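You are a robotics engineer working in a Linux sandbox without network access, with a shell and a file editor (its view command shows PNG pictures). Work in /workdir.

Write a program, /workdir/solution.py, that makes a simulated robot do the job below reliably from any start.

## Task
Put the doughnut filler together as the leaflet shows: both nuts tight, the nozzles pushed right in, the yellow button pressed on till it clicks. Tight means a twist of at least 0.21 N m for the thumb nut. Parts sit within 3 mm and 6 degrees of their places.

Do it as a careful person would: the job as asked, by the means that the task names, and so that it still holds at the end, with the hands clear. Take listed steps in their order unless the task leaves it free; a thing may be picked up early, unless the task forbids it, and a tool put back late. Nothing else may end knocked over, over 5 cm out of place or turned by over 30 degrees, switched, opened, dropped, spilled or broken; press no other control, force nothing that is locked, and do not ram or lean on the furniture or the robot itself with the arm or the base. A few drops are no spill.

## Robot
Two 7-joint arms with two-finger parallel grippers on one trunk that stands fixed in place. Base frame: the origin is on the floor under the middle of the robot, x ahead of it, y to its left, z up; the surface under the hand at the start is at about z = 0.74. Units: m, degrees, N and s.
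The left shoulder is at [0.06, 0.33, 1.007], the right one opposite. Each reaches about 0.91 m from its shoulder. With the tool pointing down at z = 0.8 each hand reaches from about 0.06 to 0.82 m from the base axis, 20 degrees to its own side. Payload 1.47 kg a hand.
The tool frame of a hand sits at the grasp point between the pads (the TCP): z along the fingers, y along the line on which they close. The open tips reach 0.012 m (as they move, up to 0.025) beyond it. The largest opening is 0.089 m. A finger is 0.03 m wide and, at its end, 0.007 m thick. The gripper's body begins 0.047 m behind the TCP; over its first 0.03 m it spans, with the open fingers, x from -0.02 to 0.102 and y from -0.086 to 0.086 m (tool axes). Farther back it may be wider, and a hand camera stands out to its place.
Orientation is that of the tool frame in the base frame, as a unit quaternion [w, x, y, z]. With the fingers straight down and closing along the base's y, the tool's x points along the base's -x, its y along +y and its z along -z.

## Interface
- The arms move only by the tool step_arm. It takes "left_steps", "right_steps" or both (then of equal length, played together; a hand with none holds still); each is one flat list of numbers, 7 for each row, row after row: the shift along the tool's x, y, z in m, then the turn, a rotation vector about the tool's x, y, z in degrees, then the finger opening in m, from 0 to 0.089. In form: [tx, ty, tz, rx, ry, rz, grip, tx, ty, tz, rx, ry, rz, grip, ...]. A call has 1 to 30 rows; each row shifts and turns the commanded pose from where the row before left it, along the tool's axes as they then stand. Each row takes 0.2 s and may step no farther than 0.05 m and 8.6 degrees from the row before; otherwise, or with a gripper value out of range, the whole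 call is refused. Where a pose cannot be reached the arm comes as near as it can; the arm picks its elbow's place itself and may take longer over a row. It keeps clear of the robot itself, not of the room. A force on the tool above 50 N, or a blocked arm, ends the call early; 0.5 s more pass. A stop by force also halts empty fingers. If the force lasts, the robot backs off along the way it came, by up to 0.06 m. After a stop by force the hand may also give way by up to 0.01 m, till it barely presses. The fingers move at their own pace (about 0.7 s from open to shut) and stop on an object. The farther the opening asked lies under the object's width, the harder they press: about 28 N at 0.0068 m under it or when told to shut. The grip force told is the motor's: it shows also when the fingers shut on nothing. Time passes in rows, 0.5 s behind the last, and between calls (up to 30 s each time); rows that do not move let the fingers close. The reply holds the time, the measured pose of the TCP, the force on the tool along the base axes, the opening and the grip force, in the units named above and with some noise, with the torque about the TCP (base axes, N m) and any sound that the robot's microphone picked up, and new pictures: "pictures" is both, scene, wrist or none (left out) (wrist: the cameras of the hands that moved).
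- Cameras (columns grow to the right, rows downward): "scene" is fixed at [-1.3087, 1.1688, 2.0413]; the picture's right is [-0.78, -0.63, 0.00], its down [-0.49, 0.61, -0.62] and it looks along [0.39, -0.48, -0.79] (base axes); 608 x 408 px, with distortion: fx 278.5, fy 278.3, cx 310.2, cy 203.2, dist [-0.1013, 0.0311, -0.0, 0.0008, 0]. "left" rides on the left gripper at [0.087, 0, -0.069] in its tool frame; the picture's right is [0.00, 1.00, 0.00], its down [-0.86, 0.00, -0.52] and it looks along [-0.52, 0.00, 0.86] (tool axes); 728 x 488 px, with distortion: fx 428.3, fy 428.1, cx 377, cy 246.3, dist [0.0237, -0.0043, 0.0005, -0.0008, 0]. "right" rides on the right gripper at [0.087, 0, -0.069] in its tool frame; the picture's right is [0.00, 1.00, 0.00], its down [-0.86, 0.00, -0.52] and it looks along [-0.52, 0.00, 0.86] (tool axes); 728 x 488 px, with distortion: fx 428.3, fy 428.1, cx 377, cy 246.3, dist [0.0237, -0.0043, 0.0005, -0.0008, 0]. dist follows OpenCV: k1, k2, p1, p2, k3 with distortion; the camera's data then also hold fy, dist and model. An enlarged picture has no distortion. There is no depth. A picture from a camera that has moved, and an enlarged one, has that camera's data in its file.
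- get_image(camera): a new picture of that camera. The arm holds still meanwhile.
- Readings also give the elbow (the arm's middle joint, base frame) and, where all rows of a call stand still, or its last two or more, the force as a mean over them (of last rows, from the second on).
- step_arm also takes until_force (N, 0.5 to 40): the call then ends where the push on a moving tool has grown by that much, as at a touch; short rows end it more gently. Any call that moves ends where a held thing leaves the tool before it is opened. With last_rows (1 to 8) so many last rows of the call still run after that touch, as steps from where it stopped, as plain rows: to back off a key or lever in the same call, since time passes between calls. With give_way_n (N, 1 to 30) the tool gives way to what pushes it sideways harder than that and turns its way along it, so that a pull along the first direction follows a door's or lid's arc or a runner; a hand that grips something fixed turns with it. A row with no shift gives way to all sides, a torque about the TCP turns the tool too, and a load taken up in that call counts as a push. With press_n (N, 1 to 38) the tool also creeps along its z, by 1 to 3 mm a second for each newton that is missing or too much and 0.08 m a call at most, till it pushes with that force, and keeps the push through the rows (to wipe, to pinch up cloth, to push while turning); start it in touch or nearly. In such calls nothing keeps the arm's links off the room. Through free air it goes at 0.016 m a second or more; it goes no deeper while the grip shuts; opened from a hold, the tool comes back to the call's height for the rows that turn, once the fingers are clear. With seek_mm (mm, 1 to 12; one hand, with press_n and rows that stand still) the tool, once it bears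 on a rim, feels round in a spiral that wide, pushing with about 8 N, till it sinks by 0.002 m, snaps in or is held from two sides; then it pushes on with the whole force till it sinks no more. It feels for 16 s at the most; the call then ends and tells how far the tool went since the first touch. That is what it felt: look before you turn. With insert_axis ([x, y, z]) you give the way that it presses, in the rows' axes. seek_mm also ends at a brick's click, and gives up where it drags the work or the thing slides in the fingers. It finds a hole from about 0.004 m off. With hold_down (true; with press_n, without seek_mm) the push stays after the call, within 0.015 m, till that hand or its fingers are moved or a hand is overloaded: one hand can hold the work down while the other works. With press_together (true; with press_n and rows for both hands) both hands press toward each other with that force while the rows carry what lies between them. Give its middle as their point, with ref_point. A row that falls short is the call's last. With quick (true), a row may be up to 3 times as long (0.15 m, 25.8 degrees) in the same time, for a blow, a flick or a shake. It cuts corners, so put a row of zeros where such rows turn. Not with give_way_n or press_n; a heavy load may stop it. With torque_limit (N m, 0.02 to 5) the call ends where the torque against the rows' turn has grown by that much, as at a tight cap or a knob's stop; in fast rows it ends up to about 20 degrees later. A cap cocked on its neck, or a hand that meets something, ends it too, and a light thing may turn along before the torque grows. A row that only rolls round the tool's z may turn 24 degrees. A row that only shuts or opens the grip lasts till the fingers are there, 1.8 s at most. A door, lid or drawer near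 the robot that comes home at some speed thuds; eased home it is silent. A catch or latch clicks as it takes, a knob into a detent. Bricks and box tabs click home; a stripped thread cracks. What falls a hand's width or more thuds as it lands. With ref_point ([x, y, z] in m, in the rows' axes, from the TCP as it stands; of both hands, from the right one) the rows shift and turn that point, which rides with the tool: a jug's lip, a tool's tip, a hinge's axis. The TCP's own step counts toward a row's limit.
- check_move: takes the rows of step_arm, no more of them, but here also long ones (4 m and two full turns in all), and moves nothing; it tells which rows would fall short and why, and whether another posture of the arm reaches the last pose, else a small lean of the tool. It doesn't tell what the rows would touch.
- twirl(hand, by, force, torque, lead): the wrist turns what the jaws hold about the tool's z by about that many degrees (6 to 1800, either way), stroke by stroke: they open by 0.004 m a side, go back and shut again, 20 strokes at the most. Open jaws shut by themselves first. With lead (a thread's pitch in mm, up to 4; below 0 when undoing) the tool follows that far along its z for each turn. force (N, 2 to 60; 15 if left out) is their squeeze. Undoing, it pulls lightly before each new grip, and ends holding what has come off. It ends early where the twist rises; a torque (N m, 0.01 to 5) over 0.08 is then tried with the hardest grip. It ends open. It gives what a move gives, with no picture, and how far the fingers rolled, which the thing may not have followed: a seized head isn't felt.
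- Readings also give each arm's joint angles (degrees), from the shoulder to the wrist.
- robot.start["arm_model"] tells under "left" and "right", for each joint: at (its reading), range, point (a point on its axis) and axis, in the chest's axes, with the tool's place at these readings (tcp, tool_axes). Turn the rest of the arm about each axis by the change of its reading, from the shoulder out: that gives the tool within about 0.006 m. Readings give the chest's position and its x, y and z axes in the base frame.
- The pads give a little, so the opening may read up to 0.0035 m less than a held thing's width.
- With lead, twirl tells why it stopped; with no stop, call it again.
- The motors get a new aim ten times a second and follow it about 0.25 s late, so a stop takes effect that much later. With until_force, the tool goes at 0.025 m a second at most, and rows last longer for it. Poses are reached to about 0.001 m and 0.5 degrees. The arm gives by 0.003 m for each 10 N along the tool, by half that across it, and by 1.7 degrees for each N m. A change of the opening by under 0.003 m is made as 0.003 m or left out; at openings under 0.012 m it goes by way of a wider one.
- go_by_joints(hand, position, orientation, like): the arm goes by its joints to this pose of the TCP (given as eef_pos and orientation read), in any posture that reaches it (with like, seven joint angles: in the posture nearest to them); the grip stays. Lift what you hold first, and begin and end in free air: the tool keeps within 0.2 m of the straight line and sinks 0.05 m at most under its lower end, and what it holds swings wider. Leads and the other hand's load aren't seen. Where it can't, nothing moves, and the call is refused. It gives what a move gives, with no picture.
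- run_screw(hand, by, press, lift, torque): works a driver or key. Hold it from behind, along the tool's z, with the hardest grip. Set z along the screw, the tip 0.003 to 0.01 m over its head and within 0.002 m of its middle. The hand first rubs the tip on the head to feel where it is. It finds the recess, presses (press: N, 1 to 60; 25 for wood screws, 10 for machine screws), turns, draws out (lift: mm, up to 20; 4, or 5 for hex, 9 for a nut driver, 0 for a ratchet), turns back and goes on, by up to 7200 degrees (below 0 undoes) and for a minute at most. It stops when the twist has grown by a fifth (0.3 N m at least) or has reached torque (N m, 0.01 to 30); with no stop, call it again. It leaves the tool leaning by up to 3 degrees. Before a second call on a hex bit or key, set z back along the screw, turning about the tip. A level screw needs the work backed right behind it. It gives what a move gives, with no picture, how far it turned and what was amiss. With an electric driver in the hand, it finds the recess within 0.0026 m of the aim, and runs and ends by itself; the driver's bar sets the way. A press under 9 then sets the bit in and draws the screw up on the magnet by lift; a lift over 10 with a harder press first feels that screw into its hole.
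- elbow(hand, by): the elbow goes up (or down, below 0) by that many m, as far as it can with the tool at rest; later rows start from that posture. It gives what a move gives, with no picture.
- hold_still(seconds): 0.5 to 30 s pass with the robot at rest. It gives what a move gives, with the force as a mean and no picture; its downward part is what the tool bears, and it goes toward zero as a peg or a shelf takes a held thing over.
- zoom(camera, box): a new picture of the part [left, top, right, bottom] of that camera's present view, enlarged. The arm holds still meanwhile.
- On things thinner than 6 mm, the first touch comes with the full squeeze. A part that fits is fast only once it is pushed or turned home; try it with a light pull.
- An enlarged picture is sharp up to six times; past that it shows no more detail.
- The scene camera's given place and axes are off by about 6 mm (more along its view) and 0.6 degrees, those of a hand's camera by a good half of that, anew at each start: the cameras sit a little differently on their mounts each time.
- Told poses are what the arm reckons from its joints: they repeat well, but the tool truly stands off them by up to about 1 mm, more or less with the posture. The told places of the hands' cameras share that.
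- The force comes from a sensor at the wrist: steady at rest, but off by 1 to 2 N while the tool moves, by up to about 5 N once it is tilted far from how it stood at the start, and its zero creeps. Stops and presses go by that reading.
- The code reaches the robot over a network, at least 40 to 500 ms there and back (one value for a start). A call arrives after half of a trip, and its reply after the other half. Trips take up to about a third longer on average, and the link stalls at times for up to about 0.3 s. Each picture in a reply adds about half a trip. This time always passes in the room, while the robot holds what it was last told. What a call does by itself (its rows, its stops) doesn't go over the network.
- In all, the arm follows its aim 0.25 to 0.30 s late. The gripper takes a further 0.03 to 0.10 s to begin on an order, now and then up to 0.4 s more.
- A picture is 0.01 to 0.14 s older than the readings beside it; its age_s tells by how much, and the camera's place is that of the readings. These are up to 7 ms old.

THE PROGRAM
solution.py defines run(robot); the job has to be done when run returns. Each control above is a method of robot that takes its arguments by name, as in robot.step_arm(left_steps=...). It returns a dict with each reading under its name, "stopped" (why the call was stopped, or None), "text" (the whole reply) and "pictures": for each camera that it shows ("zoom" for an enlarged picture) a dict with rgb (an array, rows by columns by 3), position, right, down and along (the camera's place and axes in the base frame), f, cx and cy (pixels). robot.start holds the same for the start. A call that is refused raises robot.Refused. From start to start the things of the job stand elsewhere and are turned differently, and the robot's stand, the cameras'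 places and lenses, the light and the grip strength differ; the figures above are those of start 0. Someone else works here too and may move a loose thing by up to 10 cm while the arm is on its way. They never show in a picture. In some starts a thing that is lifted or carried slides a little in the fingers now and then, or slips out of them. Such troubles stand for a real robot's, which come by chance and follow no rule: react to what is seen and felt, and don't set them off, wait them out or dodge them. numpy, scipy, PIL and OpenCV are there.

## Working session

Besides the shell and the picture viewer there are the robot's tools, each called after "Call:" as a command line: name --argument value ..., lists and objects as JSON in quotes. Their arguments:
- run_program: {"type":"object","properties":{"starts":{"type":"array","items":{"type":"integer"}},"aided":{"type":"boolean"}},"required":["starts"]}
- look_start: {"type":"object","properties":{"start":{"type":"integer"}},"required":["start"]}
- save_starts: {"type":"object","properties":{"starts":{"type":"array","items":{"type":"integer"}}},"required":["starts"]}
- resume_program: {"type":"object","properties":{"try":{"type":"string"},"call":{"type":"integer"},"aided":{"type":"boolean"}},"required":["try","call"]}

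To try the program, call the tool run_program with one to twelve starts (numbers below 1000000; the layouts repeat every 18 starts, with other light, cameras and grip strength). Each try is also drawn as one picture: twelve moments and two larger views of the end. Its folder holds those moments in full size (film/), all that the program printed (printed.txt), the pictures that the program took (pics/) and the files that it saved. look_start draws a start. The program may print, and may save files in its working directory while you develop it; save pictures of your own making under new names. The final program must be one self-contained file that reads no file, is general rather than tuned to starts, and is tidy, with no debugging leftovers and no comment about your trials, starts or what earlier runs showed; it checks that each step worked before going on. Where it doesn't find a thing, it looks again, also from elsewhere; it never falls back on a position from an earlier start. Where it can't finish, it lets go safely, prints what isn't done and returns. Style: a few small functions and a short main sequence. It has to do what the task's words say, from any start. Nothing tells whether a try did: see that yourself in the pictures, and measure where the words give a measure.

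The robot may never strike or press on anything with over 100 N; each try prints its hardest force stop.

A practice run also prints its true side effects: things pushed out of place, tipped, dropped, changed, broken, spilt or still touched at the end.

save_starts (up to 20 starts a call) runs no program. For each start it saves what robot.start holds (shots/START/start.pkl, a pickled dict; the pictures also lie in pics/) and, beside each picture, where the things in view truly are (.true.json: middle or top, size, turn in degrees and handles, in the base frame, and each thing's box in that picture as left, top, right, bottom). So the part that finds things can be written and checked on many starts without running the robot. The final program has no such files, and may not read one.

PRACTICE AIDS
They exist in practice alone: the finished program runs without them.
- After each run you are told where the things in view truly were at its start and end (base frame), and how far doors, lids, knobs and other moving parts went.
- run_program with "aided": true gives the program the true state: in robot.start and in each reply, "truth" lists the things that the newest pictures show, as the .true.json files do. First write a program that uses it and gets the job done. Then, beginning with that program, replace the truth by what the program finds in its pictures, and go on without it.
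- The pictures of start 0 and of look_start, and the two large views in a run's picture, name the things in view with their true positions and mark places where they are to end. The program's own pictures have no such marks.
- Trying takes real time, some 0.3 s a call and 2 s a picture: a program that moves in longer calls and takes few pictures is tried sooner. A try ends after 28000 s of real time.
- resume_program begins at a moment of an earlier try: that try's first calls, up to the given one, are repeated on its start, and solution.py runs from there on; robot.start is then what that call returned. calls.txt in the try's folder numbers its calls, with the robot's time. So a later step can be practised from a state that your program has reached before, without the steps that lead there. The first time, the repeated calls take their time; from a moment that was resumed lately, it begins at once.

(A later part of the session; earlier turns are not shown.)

```bash
cd /workdir; cat src/g_task.py
```

```text
# ---------------------------------------------------------------- handling

SIDEWAYS = np.array([0, 1.5, 0, 0, 0, 1.0])     # how closing fingers shift a part, in the tool frame
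SLIDING = np.array([3, 0.3, 3, 0.3, 4, 0.3])    # how it can slide between them
CLOSE = np.array([1.5, 1.5, 0.7, 0, 0, 0.5])    # how far the filler may be off its last known place
PLAY = np.array([0.7, 0.7, 0, 0, 0, 0.3])       # the play of a part on its seat
PITCH, TIGHT = 1.25, 0.3


def close_on(arm, part, grasp):
    """Moves the open fingers in round a part and grips it."""
    T = part.pose @ grasp.pose
    arm.go(T @ pose(z=-30))
    arm.feel(T, 5, 8)
    if arm.off(T) > 3:
        note("  met", arm.reply["stopped"], desc(inv(T) @ arm.pose))  #DEV
        raise Setback(f"the fingers met something on the way to the {part.name}")
    arm.grasp = grasp
    arm.grip(grasp.width - 8)
    note("  gripped", arm.width, arm.reply[arm.hand + "_grasp_force"], "force", arm.force, "off", desc(inv(T) @ arm.pose))  #DEV
    if not arm.grips() or arm.width > grasp.width + 8:
        raise Setback(f"the {part.name} is not between the fingers")
    arm.load, arm.hold, arm.origin = part, inv(arm.pose) @ part.pose, None


def take(bench, part, plan):
    """Hovers over a part, makes sure of where it is, and grips it; returns how clearly it was seen."""
    arm, expected = plan.arm, part.pose
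    arm.opening = plan.grasp.opening
    bench.tried.append((arm, expected @ plan.grasp.pose))
    bench.travel(arm, expected @ plan.grasp.pose @ pose(z=-HOVER))
    turn = 4 if part.name.startswith("nut") else part.ways <= 2 or expected[2, 2] < 0.99
    view = arm.look()
    quality = fit([part], [view], FLAT * [1, 1, 1, 1, 1, turn], bench.things())
    note("pick", part.name, arm.hand, "lean %.0f" % np.degrees(np.arccos(-arm.pose[2, 2].clip(-1, 1))), "view", view.index, "q %.2f" % quality, "moved", desc(inv(expected) @ part.pose))  #DEV
    if quality < 0.2:
        part.pose = expected
        if part not in bench.found:
            raise Setback(f"the {part.name} is not where it was")
    close_on(arm, part, plan.grasp)
    return quality


def pick_up(bench, part, plan):
    arm, clearness = plan.arm, take(bench, part, plan)
    view = arm.look().unmasked()
    before = arm.hold  #DEV
    fit([part], [view], SIDEWAYS, frame=arm.pose)
    arm.hold = inv(arm.pose) @ part.pose
    quality = fit([part], [view], SLIDING / 2, frame=arm.pose)
    if part.ways <= 2 and quality < 0.55 * clearness and part not in bench.found:
        raise Setback(f"the {part.name} has moved between the fingers")
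    arm.seen, arm.origin = inv(arm.pose) @ part.pose, arm.pose @ arm.hold
    note("  held view", view.index, "q %.2f" % quality, "side", desc(arm.hold @ inv(before)), "seen", desc(arm.seen @ inv(arm.hold)))  #DEV
    arm.go(shifted(arm.aim, 30 * UP), 10)
    note("  lifted", arm.width, "force", arm.force)  #DEV


def release(arm, back=HOVER):
    """Opens the fingers and draws the hand back along them."""
    if arm.load:
        arm.load = None
        arm.grip(arm.grasp.opening)
    arm.go(arm.aim @ pose(z=-back), 17)


def set_down(arm):
    """Lowers the held part till it rests on something, and lets go of it."""
    height = carry(arm.load.pose, arm.load.hull)[:, 2].min() - TABLE
    if not arm.feel(shifted(arm.aim, -UP * (height + 10)), 5, 5):
        raise Setback(f"there is nothing under the {arm.load.name}")
    release(arm)


def lay_down(bench, arm, place):
    over = shifted(place @ inv(arm.hold), 25 * UP)
    bench.carry_over(arm, over)
    arm.go(over, 15)
    set_down(arm)


def meet(bench, first, second):
    """Brings the hands face to face, at the first of the planned places to which both arms find a way."""
    bench.rise(first.arm)
    second.arm.grip(second.grasp.opening)
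    for place in first.target[:10]:
        with contextlib.suppress(NoWay):
            first.arm.swing(place @ inv(first.arm.hold) @ pose(z=-STAND_OFF))
            second.arm.swing(place @ second.grasp.pose @ pose(z=-STAND_OFF))
            return first.arm.go(place @ inv(first.arm.hold), 15)
        note("  no way to meet")  #DEV
    raise Setback("the hands found no way to each other")


def hand_over(bench, part, first, second):
    """Passes a part from the hand that holds it to the other."""
    giver, taker = first.arm, second.arm
    meet(bench, first, second)
    try:
        taker.go(part.pose @ second.grasp.pose @ pose(z=-HOVER))
        view, expected = taker.look(), part.pose
        quality = fit([part], [view], SLIDING + 1, [Body(gripper_solids(giver.width), giver.pose)], giver.pose)
        note("  handover view", view.index, "q %.2f" % quality, "moved", desc(inv(expected) @ part.pose), giver.force, taker.force)  #DEV
        if not quality > 0.3:
            part.pose = expected
        close_on(taker, part, second.grasp)
        taker.origin = second.target
    except Setback:
        taker.grip(second.grasp.opening)
        release(taker, STAND_OFF)
        raise
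    release(giver, STAND_OFF)


def drag_out(bench, part):
    """Draws a part that no hand can grip out into the open, with the fingertips pressed on it."""
    arm, T, shift = plan_drag(bench, part)
    note("drag", arm.hand, desc(T), shift)  #DEV
    arm.opening = 0
    bench.tried.append((arm, T))
    bench.travel(arm, T @ pose(z=-HOVER))
    arm.go(T @ pose(z=-10), 15)
    arm.feel(shifted(T, -4 * UP), 2.5, 4)
    note("  touched", desc(inv(T) @ arm.pose), arm.force)  #DEV
    press(arm, UP, 4 + part.radius / 15, [np.r_[shift @ arm.pose[:3, :3] / 15, 0, 0, 0]] * 15)
    note("  dragged", (arm.pose - T)[:3, 3], arm.force, odd(arm))  #DEV
    release(arm)


def shift_to_rest(bench, step):
    """Brings a part that no hand can fit from where it lies to a better rest, or at least out into the open."""
    part, plans = bench.parts[step.part], plan_shift(bench, step)
    if plans:
        note("shift", len(plans), "to", desc(plans[-1].target))  #DEV
        pick_up(bench, part, plans[0])
        if len(plans) > 1:
            hand_over(bench, part, *plans)
        lay_down(bench, plans[-1].arm, plans[-1].target)
    else:
        drag_out(bench, part)
    find(bench, part)


def search_fingers(part, view, tool):
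    """Finds a part that has slid or swung far between the pads; returns how well it fits there, and its pose."""
    pads, ranked, found = tool @ pose(z=15), [], []
    slides = pads @ np.array([pose(x, 0, z) for x in range(-18, 19, 3) for z in range(-6, 31, 3)]) @ inv(pads)
    for lean, roll in itertools.product(range(-39, 40, 3), (-6, -3, 0, 3, 6)):
        place = pads @ pose(0, 0, 0, 0, lean, roll) @ inv(pads) @ part.pose
        scores = likeness(part, [view], place, slides @ place, 1.5)
        ranked.append((scores.max(), slides[scores.argmax()] @ place))
    for _, part.pose in sorted(ranked, key=lambda item: -item[0])[:8]:
        fit([part], [view], SLIDING + 1, frame=tool)
        found.append((np.nan_to_num(fit([part], [view], SLIDING + 1, frame=tool)), part.pose))
    return max(found, key=lambda item: item[0])


def check_hold(bench, arm, view):
    """Allows for the held part having slid in the fingers."""
    part, view = arm.load, view.unmasked()
    part.pose = arm.pose @ arm.seen
    unmoved = fit([part], [view], np.full(6, 0.02), frame=arm.pose)
    quality = fit([part], [view], SLIDING, frame=arm.pose)
    if quality < (0.26 if part.radius > 50 else 0.13):
        quality, part.pose = search_fingers(part, view, arm.pose)
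        note("  searched fingers q %.2f" % quality)  #DEV
        if quality < 0.35 and part not in bench.found:
            raise Setback(f"the {part.name} has shifted in the fingers")
    seen = inv(arm.pose) @ part.pose
    slid = norm(carry(seen, part.hull) - carry(arm.seen, part.hull), axis=1).max()
    note("  hold view", view.index, "q %.2f %.2f" % (unmoved, quality), "slid %.1f" % slid, desc(seen @ inv(arm.seen)))  #DEV
    if quality > max(unmoved + 0.15, 0.3) and slid > 1.5:
        arm.hold, arm.seen = seen @ inv(arm.seen) @ arm.hold, seen
    part.pose = arm.pose @ arm.hold


def check_machine(bench, views, others=()):
    """Corrects the filler's place by these pictures, if they show enough of it."""
    known = [body.pose for body in bench.machine]
    for body in bench.machine:
        body.pose = shifted(body.pose, (TABLE - known[0][2, 3]) * UP)
    quality = fit(bench.machine, views, CLOSE, others, least=60)
    note("  machine view", [view.index for view in views], "q %.2f" % quality, "moved", desc(inv(known[0]) @ bench.machine[0].pose)[:4])  #DEV
    if quality < 0.22:
        for body, place in zip(bench.machine, known):
            body.pose = place
        if bench.machine[0] not in bench.found:
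            raise Setback("the filler is not where it was")


def line_up(bench, arm, step, way):
    """Brings the held part before its seat and looks at both; returns the tool pose that seats it."""
    def home():
        return shifted(seat_of(bench, step) @ way @ inv(arm.hold), (TABLE - bench.machine[0].pose[2, 3]) * UP)

    bench.carry_over(arm, shifted(home(), approach_of(bench, step)))
    views = []
    for _ in range(2):
        views.append(arm.look())
        check_machine(bench, views)
        before = seat_of(bench, step)  #DEV
        if bench.parts[step.host] is not bench.machine[0]:
            quality = fit([bench.parts[step.host]], views, PLAY, bench.machine, least=30)
            note("  host q %.2f" % quality, "moved", desc(inv(before) @ seat_of(bench, step))[:4])  #DEV
        check_hold(bench, arm, views[-1])
        over = shifted(home(), approach_of(bench, step))
        if arm.off(over) < 5:
            break
        arm.go(over, 15)
    return home()


def press(arm, axis, force, rows=np.zeros((10, 6)), **options):
    """Pushes against the axis with this force, through these rows."""
    arm.play(rows, press_n=force, insert_axis=(-axis @ arm.pose[:3, :3]).tolist(), **options)


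def waggle(arm, axis):
    """Turns a long part to and fro under a light push, for when only one of its ends has gone in."""
    turns = np.diff(np.r_[0, np.sin(np.arange(1, 17) * np.pi / 4) * np.linspace(0.5, 1.5, 16)])
    press(arm, axis, 5, [np.r_[0, 0, 0, turn * axis @ arm.pose[:3, :3]] for turn in turns])


def peck(arm, home):
    """Taps round the collar with the hopper's spigot till that goes in; each tap narrows down where the hole is.

    The spigot lands on the rim, or a step lower if its pilot is in the hole; the hand may then give way by a step.
    """
    def within(radius, distance):
        return 1 / (1 + np.exp(5 * np.minimum(distance - radius, 10)))

    x, y, error = np.mgrid[-15:15.1:0.25, -15:15.1:0.25, -3:3.1:0.5]
    odds = (np.exp(-(x * x + y * y) / 4) + 0.05 * np.exp(-(x * x + y * y) / 50)) * np.exp(-error ** 2 / 4)
    for _ in range(25):
        dx, dy, short = (arm.pose - home)[:3, 3]
        if short < 11:
            return
        miss = np.hypot(x - dx, y - dy)
        pilot, rim, lifted = (np.exp(-2 * (short - error - 17.7 - step) ** 2) for step in (-2.7, 0, 2.7))
        odds *= (0.01 + (rim + lifted / 5) * (1 - within(2.8, miss))
                 + (pilot + rim / 5) * within(2.8, miss)) * (1 - within(0.7, miss))
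        odds = cv2.GaussianBlur(odds / odds.sum(), (0, 0), 0.6)
        home_in, near = (cv2.filter2D(odds.sum(2), -1, within(r, np.hypot(x, y)[..., 0])) for r in (0.7, 2.8))
        best = (3 * home_in + near * (1 - near)).argmax()
        over = shifted(home, [x[..., 0].flat[best], y[..., 0].flat[best], 23])
        note("    peck %.1f %.1f -> %.1f; next %.1f %.1f p %.2f %.2f" % (dx, dy, short, *(over - home)[:2, 3], home_in.flat[best], near.flat[best]), arm.force, odd(arm)[:200])  #DEV
        arm.follow([shifted(arm.aim, (23 - short) * UP), over, over])
        arm.feel(shifted(over, -14 * UP), 0.8, 3)


def insert(arm, step, home, axis):
    """Slides the held part on, feeling round for the way where it catches; says whether it got there."""
    def short():
        return (arm.pose - home)[:3, 3] @ axis

    def state(what):  #DEV
        note("  " + what, bool(arm.reply["stopped"]), "short %.1f" % short(), "off", desc(inv(shifted(home, axis * short())) @ arm.pose), arm.force, arm.reply[arm.hand + "_moment"], arm.heard)  #DEV
    long = arm.load.ways <= 2
    arm.go(shifted(home, axis * (step.travel - step.left + 4)), 10)
    for leeway in (2, 3, 4):
        arm.feel(shifted(arm.aim, -axis * (short() + 1.5)), 2.5, 5)
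        state("lowered")  #DEV
        if short() > 11 and arm.load.name == "hopper":
            peck(arm, home)
            state("pecked")  #DEV
        elif short() > leeway:
            press(arm, axis, 6 if long else 9, np.zeros((2, 6)), seek_mm=4)
            state("sought")  #DEV
        if short() > leeway and long:
            waggle(arm, axis)
            state("waggled")  #DEV
        if arm.off(shifted(home, axis * short())) > (3.5 if long else 15) or "hopper" in step.part and short() > 11:
            break
        if short() < leeway:
            return True
    return False


def place(bench, step):
    """Takes a part to its seat, if need be by way of a better rest, and enters it there."""
    part = bench.parts[step.part]
    for _ in range(4):
        plan = plan_step(bench, step)
        if plan:
            break
        shift_to_rest(bench, step)
    else:
        raise Setback(f"no hand can bring the {part.name} to its place")
    arm, way, axis = plan.arm, inv(seat_of(bench, step)) @ plan.target, seat_of(bench, step)[:3, 2]
    pick_up(bench, part, plan)
    for _ in range(3):
        home = line_up(bench, arm, step, way)
        if insert(arm, step, home, axis):
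            arm.origin = None
            return arm
        arm.go(shifted(arm.aim, axis * (step.travel + 15 - (arm.pose - home)[:3, 3] @ axis)), 10)
    raise Setback(f"the {part.name} does not go on")


def hold_entered(bench, step):
    plan = plan_hold(bench, step)
    if plan is None:
        raise NoWay(f"no hand can get at the {step.part}")
    take(bench, bench.parts[step.part], plan)
    return plan.arm


def screw_down(bench, step, arm):
    """Turns a nut that sits on its stud till it is tight."""
    if arm and arm.pose[2, 2] > -0.999:
        release(arm)
    if not (arm and arm.load):
        arm = hold_entered(bench, step)
    nut, arm.load, rolled = arm.load, None, 0
    start, left = arm.pose[:3, 3], np.clip(misfit(bench, step)[1], 0, step.left)
    arm.opening = arm.grasp.opening - 5
    if NOTWIRL: nut.pose = shifted(nut.pose, 0 * UP); arm.grip(43); return arm  #DEV
    while rolled < 3600:
        stopped = arm.call("twirl", hand=arm.hand, by=720, force=20, torque=TIGHT, lead=PITCH)
        rolled += abs(arm.reply["fingers rolled"])
        note("  twirled", odd(arm), "at", arm.pose[:3, 3] - start, arm.width, arm.force)  #DEV
        arm.opening = arm.width
        if stopped:
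            break
        yaw = np.degrees(np.arctan2(-arm.pose[0, 1], arm.pose[1, 1]))
        arm.go(pose(*start - UP * min(left, rolled * PITCH / 360), yaw) @ DOWN, 2)
    if "torque" not in (stopped or ""):
        raise Setback(f"the {nut.name} did not get tight ({stopped})")
    return arm


def push_in(bench, step, arm):
    """Pushes an entered nozzle right in."""
    arm = arm or hold_entered(bench, step)
    for force in (10, 14, 18):
        press(arm, seat_of(bench, step)[:3, 2], force)
        note("  pushed", force, odd(arm)[:150], np.array(misfit(bench, step)), arm.force)  #DEV
        if misfit(bench, step)[1] < 1.5:
            break
    return arm


def click_on(bench, step, arm):
    """Presses on the entered button with shut fingers till it clicks."""
    if arm:
        release(arm)
    button, plan = bench.parts[step.part], plan_hold(bench, step)
    if plan is None:
        raise NoWay("no hand can get at the button")
    arm, T = plan.arm, touching(button.pose @ plan.grasp.pose, np.r_[button.centre()[:2], button.top()])
    arm.opening = 0
    bench.travel(arm, shifted(T, 25 * UP))
    arm.feel(shifted(T, -6 * UP), 2.5, 5)
    note("  touched", odd(arm)[:100], desc(inv(T) @ arm.pose), arm.force)  #DEV
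    for force in (20, 30, 38, 38):
        if not any("snap" in hand.heard for hand in bench.arms):
            press(arm, UP, force)
            note("  pressed", force, odd(arm)[:100], desc(inv(T) @ arm.pose), arm.force, [k for k in arm.reply if "hear" in k])  #DEV
    if not any("snap" in hand.heard for hand in bench.arms):
        print("The button was pressed as hard as the hand can, but no click was heard.")
    arm.go(shifted(T, 25 * UP), 8)
    arm.opening = plan.grasp.opening
    return arm


FASTENINGS = {"nut": screw_down, "nozzle": push_in, "button": click_on}


def is_seated(bench, step, leeway):
    side, short, turn = misfit(bench, step)
    if NOTWIRL and "nut" in step.part: short -= 7.3  #DEV
    return np.hypot(side, short) < leeway and turn < leeway * (2 if bench.parts[step.part].ways > 2 else 1)


def check_seat(bench, arm, step):
    """Looks whether the part that the hand has just left sits in its place; a doubt gets more pictures."""
    part, views = bench.parts[step.part], [arm.look()]
    way = inv(seat_of(bench, step)) @ nearest_way(part, seat_of(bench, step))
    if NOTWIRL and "nut" in step.part: way = way @ pose(z=7.3)  #DEV
    slack = np.array([0.7, 0.7, 4, 2, 2, 15 if part.name.startswith("nut") else 0.7])
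    for turns, leeway in (((), 2), ((-90, 0, 90), 2.8)):
        views += bench.look_at(arm, seat_of(bench, step)[:3, 3], turns, 1000)
        part.pose = seat_of(bench, step) @ way
        check_machine(bench, views, [part])
        part.pose = seat_of(bench, step) @ way
        quality = fit([part], views, slack, bench.machine, frame=part.pose)
        note("  placed view", [view.index for view in views], "q %.2f" % quality, "misfit", np.array(misfit(bench, step)))  #DEV
        if quality > 0.25 and is_seated(bench, step, leeway):
            part.pose = seat_of(bench, step) @ way
            fit([part], views, PLAY, bench.machine)
            return
    raise Setback(f"the {part.name} does not sit in its place")


def fit_part(bench, step):
    """Does one step of the leaflet, from wherever its part now is."""
    fasten, arm = FASTENINGS.get(step.part.split()[0]), None
    side, short, turn = misfit(bench, step)
    if not (side < 3.5 and turn < 8 and short < step.travel - 2 if fasten else is_seated(bench, step, 2.8)):
        arm = place(bench, step)
    if fasten:
        arm = fasten(bench, step, arm)
    if arm:
        release(arm)
        check_seat(bench, arm, step)
    bench.machine.append(bench.parts[step.part])


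def let_go(bench):
    """Frees both hands, whatever they were doing, and lifts them clear."""
    for arm in bench.arms:
        with contextlib.suppress(Setback):
            if arm.load and arm.origin is not None:
                lay_down(bench, arm, arm.origin)
        with contextlib.suppress(Setback):
            if arm.load and arm.origin is not None:
                set_down(arm)
        with contextlib.suppress(Setback):
            if arm.load or arm.pose[2, 3] < bench.ceiling():
                arm.load = None
                arm.grip(max(arm.opening, arm.width + 8))
                release(arm)
        with contextlib.suppress(Setback):
            bench.rise(arm)


def attempt(bench, part, action, tries=6):
    """Does something with a part; after a setback, lets go, finds things anew and tries again, in time another way."""
    bench.found, bench.tried, bench.shunned = set(), [], []
    for arm in bench.arms:
        arm.heard = ""
    for count in range(tries):
        try:
            if count:
                find(bench, part)
            return action()
        except Setback as setback:
            print(f"{part.name}: {setback}")
            note("SETBACK", setback, desc(part.pose))  #DEV
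            bench.shunned = [] if isinstance(setback, NoWay) and bench.shunned else bench.tried[1:]
            let_go(bench)
            if "filler" in str(setback):
                find(bench, bench.machine[0])
    raise Setback(f"the {part.name} could not be dealt with")


def pull_needed(bench):
    """The shift toward the robot that brings the base within reach for all steps."""
    base, front = bench.machine[0], -unit(sum(board.pose[:3, 1] for board in bench.boards))
    room = min((board.pose - base.pose)[:3, 3] @ front for board in bench.boards) + 105
    counts = {}
    for distance in np.arange(0, max(room, 1), 15):
        counts[distance] = steps_out_of_reach(bench, shifted(base.pose, front * distance))
        if counts[distance] == 0:
            break
    note("pull", "room", room, {int(k): v for k, v in counts.items()})  #DEV
    return front * min(counts, key=counts.get)


def bring_base_near(bench):
    """Slides the base by its plinth, in short strokes, while it stands too far off to be worked on."""
    base = bench.machine[0]
    for _ in range(3):
        start, shift = base.pose, pull_needed(bench)
        if not shift.any():
            return
        shift = unit(shift) * min(norm(shift) + 15, 50)
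        plan = plan_move(bench, base, base.grasps, [shifted(start, shift)])
        if plan is None:
            raise Setback("no hand can pull the base nearer")
        try:
            take(bench, base, plan)
            plan.arm.follow(plan.arm.path(shifted(plan.arm.aim, shift), 6))
            note("  pulled", plan.arm.reply["stopped"], plan.arm.force, plan.arm.width, desc(inv(shifted(start, shift)) @ base.pose))  #DEV
            release(plan.arm)
        finally:
            base.pose = shifted(start, (base.pose - start)[:3, 3] * [1, 1, 0])
        find(bench, base)


def run(robot):
    bench = Bench(robot)
    try:
        survey(bench)
        checkpoint(bench, "survey")  #DEV
        attempt(bench, bench.parts["base"], functools.partial(bring_base_near, bench))
        for step in STEPS:
            checkpoint(bench, step.part)  #DEV
            attempt(bench, bench.parts[step.part], functools.partial(fit_part, bench, step))
    except Setback as setback:
        missing = [step.part for step in STEPS if bench.parts[step.part] not in bench.machine]
        print(f"Not finished: {setback}. Still to be fitted: {', '.join(missing)}.")
    finally:
        let_go(bench)
```

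```bash
cd /workdir; cat src/f_plan.py; cat src/b_parts.py
```

```text
# ---------------------------------------------------------------- planning

HOVER, STAND_OFF = 50.0, 120.0      # how far a hand stands back along its fingers from a part, and from the other hand
Plan = collections.namedtuple("Plan", "cost arm grasp target")


def sweeps_clear(body, hold, poses, others):
    """Whether a body that rides on the tool touches nothing on the straight ways between these poses."""
    for A, B in zip(poses, poses[1:]):
        for share in np.linspace(0, 1, 2 + int(norm((B - A)[:3, 3]) / 30)):
            if clearance(body, between(A, B, share) @ hold, others) < 0.4:
                return False
    return True


def stop_is_clear(bench, arm, part, grasp, place, away):
    """Whether the hand gets to a part at this place empty, and off with it by `away` and upward."""
    T, hold, others = place @ grasp.pose, inv(grasp.pose), bench.things(part) + bench.keep_out
    back, off, opened, shut = T @ pose(z=-HOVER), shifted(T, away), gripper(grasp.opening), gripper(grasp.width)
    if not (sweeps_clear(shut, np.eye(4), [T, off], others) and sweeps_clear(opened, np.eye(4), [T, back], others)
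            and clearance(FOREARM_TUBE, elbow(arm.side, T), bench.things(part)) > 0):
        return False
    empty, laden = bench.aloft(arm, back), bench.aloft(arm, off, part, hold, CARRY_MARGIN)
    return (empty is not None and laden is not None and sweeps_clear(opened, np.eye(4), [back, empty], others)
            and sweeps_clear(shut, np.eye(4), [off, laden], others) and sweeps_clear(part, hold, [off, laden], others))


def is_shunned(bench, arm, T):
    return any(other is arm and norm((U - T)[:3, 3]) < 25 and norm(turn_between(U, T)) < 25 for other, U in bench.shunned)


def best_stop(bench, arm, part, grasp, places, away=30 * UP):
    """The least strain with which the hand can have the part at one of these places, and the tool's pose there."""
    ways = np.reshape([part.alike(place) for place in places], (-1, 4, 4))
    ways = ways[(ways @ grasp.pose)[:, 2, 2] < -0.45]
    points = carry(grasp.pose, gripper(grasp.width).hull[::5]) @ ways[:, :3, :3].transpose(0, 2, 1) + ways[:, None, :3, 3]
    room = np.min([points[..., 2] - TABLE] + [board.distance(points) for board in bench.boards], axis=(0, 2))
    options = []
    for way in ways[room > 0.4]:
        T = way @ grasp.pose
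        strain = posture(arm.side, T)[1]
        if strain < np.inf and not is_shunned(bench, arm, T):
            strain = max(strain, *(posture(arm.side, U)[1] for U in (T @ pose(z=-HOVER), shifted(T, away))))
            options.append((strain + 3 * (1 + T[2, 2]), way))
    for strain, way in sorted(options, key=lambda option: option[0]):
        if strain < np.inf and stop_is_clear(bench, arm, part, grasp, way, away):
            return strain, way @ grasp.pose
    return np.inf, None


def plan_move(bench, part, grasps, targets, away=30 * UP, lift=30 * UP):
    """The easiest hand and grasp to take the part to a target, coming in from `away`; None if there is none."""
    best = Plan(np.inf, None, None, None)
    for grasp, arm in itertools.product(grasps, bench.arms):
        if grasp.cost < best.cost:
            taking, source = best_stop(bench, arm, part, grasp, [part.pose], lift)
            if grasp.cost + taking < best.cost:
                giving, target = best_stop(bench, arm, part, grasp, targets, away)
                if grasp.cost + taking + giving < best.cost:
                    grasp = grasp._replace(pose=inv(part.pose) @ source)
                    best = Plan(grasp.cost + taking + giving, arm, grasp, target @ inv(grasp.pose))
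    return best if best.arm else None


def seat_of(bench, step):
    return bench.parts[step.host].pose @ step.seat


def approach_of(bench, step):
    return seat_of(bench, step)[:3, 2] * (step.travel + 20)


def misfit(bench, step):
    """How far a part is off its seat: sideways, short of it along its axis, and turned."""
    part = bench.parts[step.part]
    seat = nearest_way(part, seat_of(bench, step))
    shift, turn = (inv(seat) @ part.pose)[:3, 3], turn_between(seat, part.pose)
    return norm(shift[:2]), shift[2], norm(turn[:2] if part.ways > 2 else turn)


def nearest_way(part, place):
    return min(part.alike(place), key=lambda way: norm(turn_between(way, part.pose)))


def plan_step(bench, step):
    part = bench.parts[step.part]
    return plan_move(bench, part, part.grasps, [seat_of(bench, step) @ pose(z=step.left)], approach_of(bench, step))


def plan_hold(bench, step):
    """A hold on a part that is entered on its seat; for a nut, one that can turn it."""
    part, away = bench.parts[step.part], approach_of(bench, step)
    grasps = [grasp for grasp in part.grasps if "nut" not in part.name or norm(grasp.pose[:2, 2:]) < 0.01]
    return plan_move(bench, part, grasps, [part.pose], away, away)


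def free_places(bench, step, attitude):
    """Where, on the boards or between them, there is room for the part in this attitude; the handiest first."""
    part = bench.parts[step.part]
    spots = [(board.pose @ rest)[:3, 3] for board, rests in zip(bench.boards, RESTS)
             for rest in rests.values() if rest[2, 3] == BOARD_TOP]
    spots += [bench.spot(share, back) for share in np.linspace(0.3, 0.7, 5) for back in (-120, -50)]
    spots.sort(key=lambda spot: norm(spot[:2] - [430, seat_of(bench, step)[1, 3] / 2]))
    return [shifted(place, UP) for spot in spots for place in lies(part, spot, 0, 90, attitude)
            if clearance(part, shifted(place, 15 * UP), bench.things(part)) > 14]


def good_rests(bench, step):
    """A few free places from which a hand can fit the part."""
    part, found = bench.parts[step.part], []
    start = part.pose
    for part.pose in free_places(bench, step, pose(roll=part.tilts[0])):
        if len(found) < 6 and plan_step(bench, step):
            found.append(part.pose)
    part.pose = start
    return found


def hands_clear(first, second):
    """Whether one hand can come and take a part from the other, and that one can then let go and leave."""
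    for mover, other in ((first, second), (second, first)):
        for back in (0, 15, 30, 60):
            if gap(gripper(mover.opening), mover.pose @ pose(z=-back), gripper(other.width), other.pose) < 3:
                return False
    return True


def meeting_places(bench, part, grasps):
    """Where in the free air the part can be passed from hand to hand, given each arm's grasp; the easiest first."""
    options = []
    for turn in Rotation.random(3000, 0).as_matrix():
        if all(turn[1] @ grasp.pose[:3, 2] * arm.side < -0.6 and turn[2] @ grasp.pose[:3, 2] < 0.1 for arm, grasp in grasps):
            place = np.block([[turn, np.c_[[500, 0, 1000]]], [0, 0, 0, 1]])
            tools = [place @ grasp.pose for _, grasp in grasps]
            raised = max(bench.above(T, part, inv(T) @ place, SWING_MARGIN)[2, 3] - T[2, 3] for T in tools)
            place = shifted(place, raised * UP)
            options.append((max(posture(arm.side, place @ grasp.pose @ pose(z=-back))[1]
                                for arm, grasp in grasps for back in (0, STAND_OFF)), place))
    return [place for strain, place in sorted(options, key=lambda option: option[0]) if strain < 2.5]


def plan_handover(bench, part, rests):
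    """Plans for one hand to hold out a part that lies badly, and for the other to take it to a rest; or None."""
    spares = sorted(part.spare_grasps, key=lambda grasp: grasp.cost + 3 * (part.alike(part.pose) @ grasp.pose)[:, 2, 2].min())
    for giver, taker in itertools.permutations(bench.arms_near(part.centre())):
        seconds = [(grasp, best_stop(bench, taker, part, grasp, rests)[1]) for grasp in part.grasps[:30]]
        firsts = ((grasp, best_stop(bench, giver, part, grasp, [part.pose])[1]) for grasp in spares)
        firsts = (grasp._replace(pose=inv(part.pose) @ T) for grasp, T in firsts if T is not None)
        for first in itertools.islice(firsts, 40):
            for (second, T), turn in itertools.product(seconds, part.turns[::1 + part.ways // 8]):
                second = second._replace(pose=turn @ second.pose)
                if T is not None and first.pose[:3, 2] @ second.pose[:3, 2] < 0.2 and hands_clear(first, second):
                    places = meeting_places(bench, part, [(giver, first), (taker, second)])
                    if len(places) > 2:
                        return Plan(0, giver, first, places), Plan(0, taker, second, T @ inv(second.pose))
    return None


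def plan_shift(bench, step):
    """The one plan, or the two of a handover, that get a part to where it lies better; none if it cannot be gripped."""
    part, rests = bench.parts[step.part], good_rests(bench, step)
    plan = plan_move(bench, part, part.grasps, rests)
    plans = [plan] if plan else plan_handover(bench, part, rests)
    if not plans:
        places = [place for place in free_places(bench, step, part.pose) if norm((place - part.pose)[:2, 3]) > 60]
        moves = (plan_move(bench, part, [grasp], places[:16]) for grasp in part.grasps + part.spare_grasps)
        plans = list(itertools.islice(filter(None, moves), 1))
    return plans


def touching(T, point):
    """T shifted so that the lowest edge of the shut fingertips is at this point."""
    tips = carry(T, gripper(0).hull)
    return shifted(T, point - tips[tips[:, 2] < tips[:, 2].min() + 1].mean(0))


def plan_drag(bench, part):
    """A hand, its pose with the shut fingertips on top of the part, and the shift that draws the part into the open."""
    others, loose = bench.things(part) + bench.keep_out, shifted(part.pose, 8 * UP)
    room = 5 * cv2.distanceTransform(np.uint8(relief([(b, b.pose) for b in others]) < part.centre()[2]), cv2.DIST_L2, 3)
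    ends = [part.centre() + 60 * pose(yaw=yaw)[:3, 0] for yaw in range(0, 360, 20)]
    ends.sort(key=lambda end: norm(end - bench.spot(0.5, -60)) - min(room[tuple(cell(end)[::-1])], 100) * 1.5)
    shifts = [shift for shift in ends[:9] - part.centre()
              if sweeps_clear(part, np.eye(4), [shifted(loose, shift / 4), shifted(loose, shift)], bench.things(part))]
    column = part.centre() + np.outer(range(80), UP)
    top = column[np.flatnonzero(part.distance(column) < 1).max(initial=0)]
    for shift, lean, arm, turn in itertools.product(shifts, range(0, 61, 15), bench.arms_near(top), range(0, 360, 30)):
        T = touching(pose(yaw=arm.outward(top), pitch=-lean) @ pose(yaw=turn) @ DOWN, top)
        way = [T @ pose(z=-HOVER), T, shifted(T, shift), shifted(T, shift) @ pose(z=-HOVER)]
        if all(posture(arm.side, U)[1] < 2 for U in way) and not is_shunned(bench, arm, T):
            high = bench.aloft(arm, way[0])
            if (high is not None and sweeps_clear(gripper(0), np.eye(4), [high, *way], others)
                    and clearance(FOREARM_TUBE, elbow(arm.side, T), bench.things(part)) > 0):
                return arm, T, shift
    raise NoWay(f"no hand can get at the {part.name}")


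def steps_out_of_reach(bench, place):
    """How many of the steps up to the nuts no hand could do with the base at this place."""
    known, count = {part: part.pose for part in bench.parts.values()}, 0
    bench.parts["base"].pose = place
    for step in STEPS[:8]:
        count += plan_step(bench, step) is None
        bench.parts[step.part].pose = seat_of(bench, step)
        count += step.part.startswith("nut") and plan_hold(bench, step) is None
    for part, old in known.items():
        part.pose = old
    return count


# ---------------------------------------------------------------- the parts

DOWN = pose(pitch=180)                  # fingers straight down
STUD_X, PLINTH_Y, PLINTH_TOP, STUD_TOP = 78.0, 40.0, 60.0, 127.0
VALVE_X, SLEEVE_X, PORT_X, PORT_Z = -34.0, 40.0, 32.0, 15.0
FENCE_Y, DECK = -40.0, 28.0


Grasp = collections.namedtuple("Grasp", "cost pose width opening")      # the pose is the tool's, in the part's frame


class Part(Body):
    """A piece of the filler, with its origin in the middle of its underside.

    It is pinched across `width` at one of `spots`, which then lies one of `depths` behind the fingertips.
    Lying badly, it is taken by one of its `spares`: a width and a frame with its y across that width.
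    It fits in so many `ways` round its axis, it can rest at these `tilts`, and it may have a telling `hue`.
    """

    def __init__(self, name, solids, width, spots, depths, spares=(), ways=24, leans=range(-60, 61, 15), rolls=(0,),
                 tilts=(0,), hue=None, spacing=1.5, margin=14):
        super().__init__(solids, spacing=spacing)
        self.name, self.width, self.spares, self.ways, self.tilts, self.hue = name, width, spares, ways, tilts, hue
        self.spots, self.depths, self.leans, self.rolls, self.margin = spots, depths, leans, rolls, margin
        self.turns = np.array([pose(yaw=360 * k / ways) for k in range(ways)])

    def alike(self, place):
        return place @ self.turns

    def pinch(self, cost, frame, width, depth, offset, margin):
        """A list with the grasp down this frame's z in it; empty if the hand would touch the part elsewhere."""
        T = frame @ DOWN @ pose(offset, 0, depth - fingertip(width))
        clear = width < 5 or gap(self, np.eye(4), gripper(width + 3), T) > 0
        return [Grasp(cost + abs(offset) / 20, T, width, width + (margin if width > 10 else 22))] * int(clear)

    def grasps(self):
        """The grasps for fitting the part, the plainest first."""
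        found, (offsets, flips) = [], ((0, 10, -10), (0,)) if self.ways > 2 else ((0,), (0, 180)[:3 - self.ways])
        for spot, lean, roll, depth, offset, flip in itertools.product(
                self.spots, self.leans, self.rolls, self.depths, offsets, flips):
            cost = (norm(np.subtract(spot, self.spots[0])) + abs(depth - self.depths[0])) / 20
            cost += (abs(roll) + min(abs(lean), abs(abs(lean) - 90) + 15)) / 30
            found += self.pinch(cost, pose(*spot, flip, lean, roll), self.width, depth, offset, self.margin)
        return sorted(found, key=lambda grasp: grasp.cost)

    def spare_grasps(self):
        found = []
        for (rank, (width, frame)), lean, depth, offset, flip in itertools.product(
                enumerate(self.spares), range(0, 360, 15), (12, 6, 3), (0, 6, -6, 11, -11), (0, 180)):
            found += self.pinch((12 - depth + 2 * rank) / 20, frame @ pose(0, 0, 0, flip, lean), width, depth, offset, 10)
        return sorted(found, key=lambda grasp: grasp.cost)


def holes(z, valve_radius):
    radii = {-STUD_X: 4.5, VALVE_X: valve_radius, SLEEVE_X: 13.4, STUD_X: 4.5}
    return [Cone(radius, z, at=pose(x)) for x, radius in radii.items()]


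def make_base():
    solids = [Box(216.7, 156.6, 0, DECK, faint=2), Box(182, 53.4, DECK, PLINTH_TOP, pose(0, PLINTH_Y), faint=2)]
    for side in (-1, 1):
        solids += turned((3.9, PLINTH_TOP), (3.9, STUD_TOP - 1.2), (2.9, STUD_TOP), at=pose(side * STUD_X, PLINTH_Y))
        solids.append(Box(2.4, 63.5, DECK, DECK + 6, pose(side * 62.5, FENCE_Y)))
        solids += [Box(32, 2.4, DECK, DECK + 6, pose(side * 46, FENCE_Y + y)) for y in (-30.5, 30.5)]
    spots = [(x, PLINTH_Y, PLINTH_TOP - 10) for x in (0, -25, 25)]
    return Part("base", solids, 56, spots, (10, 5), (), 1, (0, 15, -15, 30, -30), (0, 6, -6, 12, -12), spacing=4)


def make_parts():
    ports = [Cone(5.2, 0, at=pose(x, -28, PORT_Z, roll=90)) for x in (-PORT_X, PORT_X)]
    collar = [Cone(18.3, 8, 18.3, 23.6, pose(VALVE_X)), Cone(13.4, 23.6, at=pose(VALVE_X))]
    pan = [Box(length, width, 0, 20, pose(side * x, side * y), faint=2)
           for length, width, x, y in ((120, 1.2, 0, 27.4), (1.2, 56, 59.4, 0)) for side in (-1, 1)] + [Box(116, 52, 0, 3.5, faint=3)]
    valve = turned((8, 0), (9.7, 2.3), (9.7, 8), (5.9, 10.1), (5.9, 26))
    sleeve = turned((12.4, 0), (12.4, 31.6)) + [Cone(8.2, 31.6), Cone(8.2, 0)]
    nut = turned((8.2, 0), (8.2, 17.5)) + turned((14.4, 17.5), (14.4, 27.5), (12.2, 29.8), lobes=0.55) + [Cone(4, 0)]
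    nozzle = turned((3, 0), (5, 6), (5, 20), (8.5, 20), (8.5, 42), (3.5, 46), (3.5, 91))
    plunger = turned((7.6, 0), (7.6, 85), (4.9, 85), (4.9, 96.5))
    button = turned((11.5, 0), (11.5, 14.5), (18.6, 16.1), (18.6, 24.8), (0.1, 28))
    hopper = turned((11, 0), (13, 2), (13, 18), (18.3, 18), (18.3, 36), (48, 79.8), (48, 146)) + [Cone(46.2, 146)]
    lid = turned((45, 0), (45, 6), (49, 6), (49, 9), (7, 9), (7, 23), (14, 23), (14, 34), (0.1, 37))
    flat, along = dict(leans=range(-45, 46, 15), spacing=3), (0, -25, 25, -50, 50)

    def ends(width, x, z, roll=0):
        return [(width, pose(side * x, 0, z, roll=roll)) for side in (-1, 1)]

    def stub(width, z, length):
        return [(width, pose(z=z)), (length, pose(z=length / 2, roll=90))]

    parts = [
        make_base(),
        Part("pan", pan, 56, [(x, 0, 20) for x in along[:3]], (12, 7),
             ends(56, 40, 10) + ends(20, 40, 10, 90), 2, tilts=(0, 90, 180), **flat),
        Part("block", [Box(184, 56, 0, 42)] + holes(42, 10.4) + ports, 56, [(x, 0, 30) for x in along], (18, 8),
             ends(56, 40, 21) + ends(42, 40, 21, 90), 1, tilts=(0, 90, 180, 270), **flat),
        Part("valve", valve, 12, [(0, 0, 22), (0, 0, 24)], (4.5, 9), stub(19.4, 5, 26), tilts=(0, 102), hue=0),
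        Part("sleeve", sleeve, 25, [(0, 0, 25), (0, 0, 18)], (7, 4), stub(25, 7, 31.6), tilts=(0, 90)),
        Part("gasket", [Box(184, 52, 0, 3)] + holes(3, 10.3), 52, [(x, 0, 1.5) for x in along], (4, 1),
             ends(52, 70, 3.5), 1, hue=22, **flat),
        Part("plate", [Box(184, 56, 0, 8)] + holes(8, 13.4) + collar, 56, [(x, 0, 4) for x in along], (5, 2),
             ends(56, 40, 4) + ends(56, 70, 4), 1, tilts=(0, 180), **flat),
        *(Part(f"nut {n}", nut, 28.5, [(0, 0, 23)], (4.5, 9), stub(16.4, 7, 29.8), tilts=(0, 71, 90, 180)) for n in (1, 2)),
        *(Part(f"nozzle {n}", nozzle, 17, [(0, 0, 40.5)], (7, 11, 4), [(10, pose(z=10)), (7, pose(z=75))], 72,
               [*range(-150, -29, 15), *range(30, 151, 15)], tilts=(90,), margin=8) for n in (1, 2)),
        Part("plunger", plunger, 15.2, [(0, 0, 72), (0, 0, 55)], (12, 5), [(15.2, pose(z=z)) for z in (35, 12)], tilts=(0, 90)),
        Part("button", button, 38, [(0, 0, 20)], (10, 5), stub(23, 6, 28), tilts=(0, 65, 90, 180), hue=50, spacing=2),
        Part("hopper", hopper, 4, [(0, 45.6, 128), (0, -45.6, 128)], (16, 8), [(36.6, pose(z=27)), (26, pose(z=12))],
             tilts=(0, 65, 90, 180), spacing=4),
        Part("lid", lid, 28, [(0, 0, 28)], (11, 5), [(9, pose(40, 0, 4.5, roll=90))], tilts=(0, 144), spacing=3),
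    ]
    return {part.name: part for part in parts}


def make_boards():
    """The drying boards: one has ribs and cradles, the other holes."""
    ribs = [Box(8, 60, BOARD_TOP, 30, pose(x, y)) for x in (-61, 61) for y in (-36, -128)]
    cradles = [Box(6, width, z0, z1, pose(x, 140 + y)) for x in (-106.5, -53.5, 21.5, 75)
               for width, y, z0, z1 in ((24, 0, BOARD_TOP, 34), (6, -9, 34, 41), (6, 9, 34, 41))]
    sockets = [Cone(radius, BOARD_TOP, at=pose(x, y)) for radius, x, y in ((9, -90, -50), (9, -15, -50), (8.5, 30, 10), (14, 70, 105))]
    return [Body([Box(250, 330, 0, BOARD_TOP), *fittings], spacing=4) for fittings in (ribs + cradles, sockets)]


# Where to look first for each part: the rests that the two drying boards have for them.
RESTS = [
    {"gasket": pose(0, -128, 30), "plate": pose(0, -36, 30), "block": pose(0, 60, 22),
     "nozzle 1": pose(13.5, 140, 39, pitch=90), "nozzle 2": pose(-114.5, 140, 39, pitch=90)},
    {"pan": pose(-50, -128, 22), "valve": pose(80, -125, 22), "sleeve": pose(80, -50, 22),
     "nut 1": pose(-90, -50, 15), "nut 2": pose(-15, -50, 15), "plunger": pose(30, 10, 4),
     "button": pose(-50, 8, 22), "hopper": pose(70, 105, 4), "lid": pose(-70, 105, 22)},
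]

# The leaflet's order: part, what it goes on, its place there, how far it slides on along its own axis,
# and how much of that way is left to its weight, its thread or its catch.
Step = collections.namedtuple("Step", "part host seat travel left", defaults=[0])
STEPS = [
    Step("pan", "base", pose(0, FENCE_Y, DECK), 6),
    Step("block", "base", pose(0, PLINTH_Y, PLINTH_TOP), 67),
    Step("valve", "block", pose(VALVE_X, 0, 26), 16),
    Step("sleeve", "block", pose(SLEEVE_X, 0, 26), 16),
    Step("gasket", "base", pose(0, PLINTH_Y, PLINTH_TOP + 42), 25, 3),
    Step("plate", "base", pose(0, PLINTH_Y, PLINTH_TOP + 45), 22),
    Step("nut 1", "base", pose(-STUD_X, PLINTH_Y, PLINTH_TOP + 53), 14, 7.3),
    Step("nut 2", "base", pose(STUD_X, PLINTH_Y, PLINTH_TOP + 53), 14, 7.3),
    Step("nozzle 1", "block", pose(-PORT_X, -8, PORT_Z, roll=90), 20),
    Step("nozzle 2", "block", pose(PORT_X, -8, PORT_Z, roll=90), 20),
    Step("plunger", "sleeve", pose(), 32),
    Step("button", "plunger", pose(z=85), 12, 2.5),
    Step("hopper", "plate", pose(VALVE_X, 0, 6), 18),
    Step("lid", "hopper", pose(z=139), 7),
]


def gripper_solids(opening):
    """Fingers, links, palm, wrist and camera in the tool frame."""
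    tip, solids = fingertip(opening), []
    for side in (-1, 1):
        inner = opening / 2
        solids += [Box(30, 7, tip - 10, tip, pose(0, side * (inner + 3.5))),
                   Box(30, 13, tip - 55, tip - 10, pose(0, side * (inner + 6.5))),
                   Box(16, 26, -85, tip - 62, pose(0, side * (39 + 0.76 * inner))),
                   Box(16, 22, tip - 70, tip - 42, pose(0, side * (inner + 20)))]
    return solids + [Box(46, 112, -77, -45), Box(72, 112, -150, -77), Box(34, 36, -124, -79, pose(-44)),
                     Cone(52, -270, 52, -150), Box(84, 40, -102, -60, pose(70))]


def fingertip(opening):
    """How far the tips reach beyond the TCP; they swing forward as they close."""
    return np.sqrt(55 ** 2 - (opening / 2 - 9) ** 2) - 30


@functools.lru_cache(None)
def gripper(opening):
    return Body(gripper_solids(opening))
```

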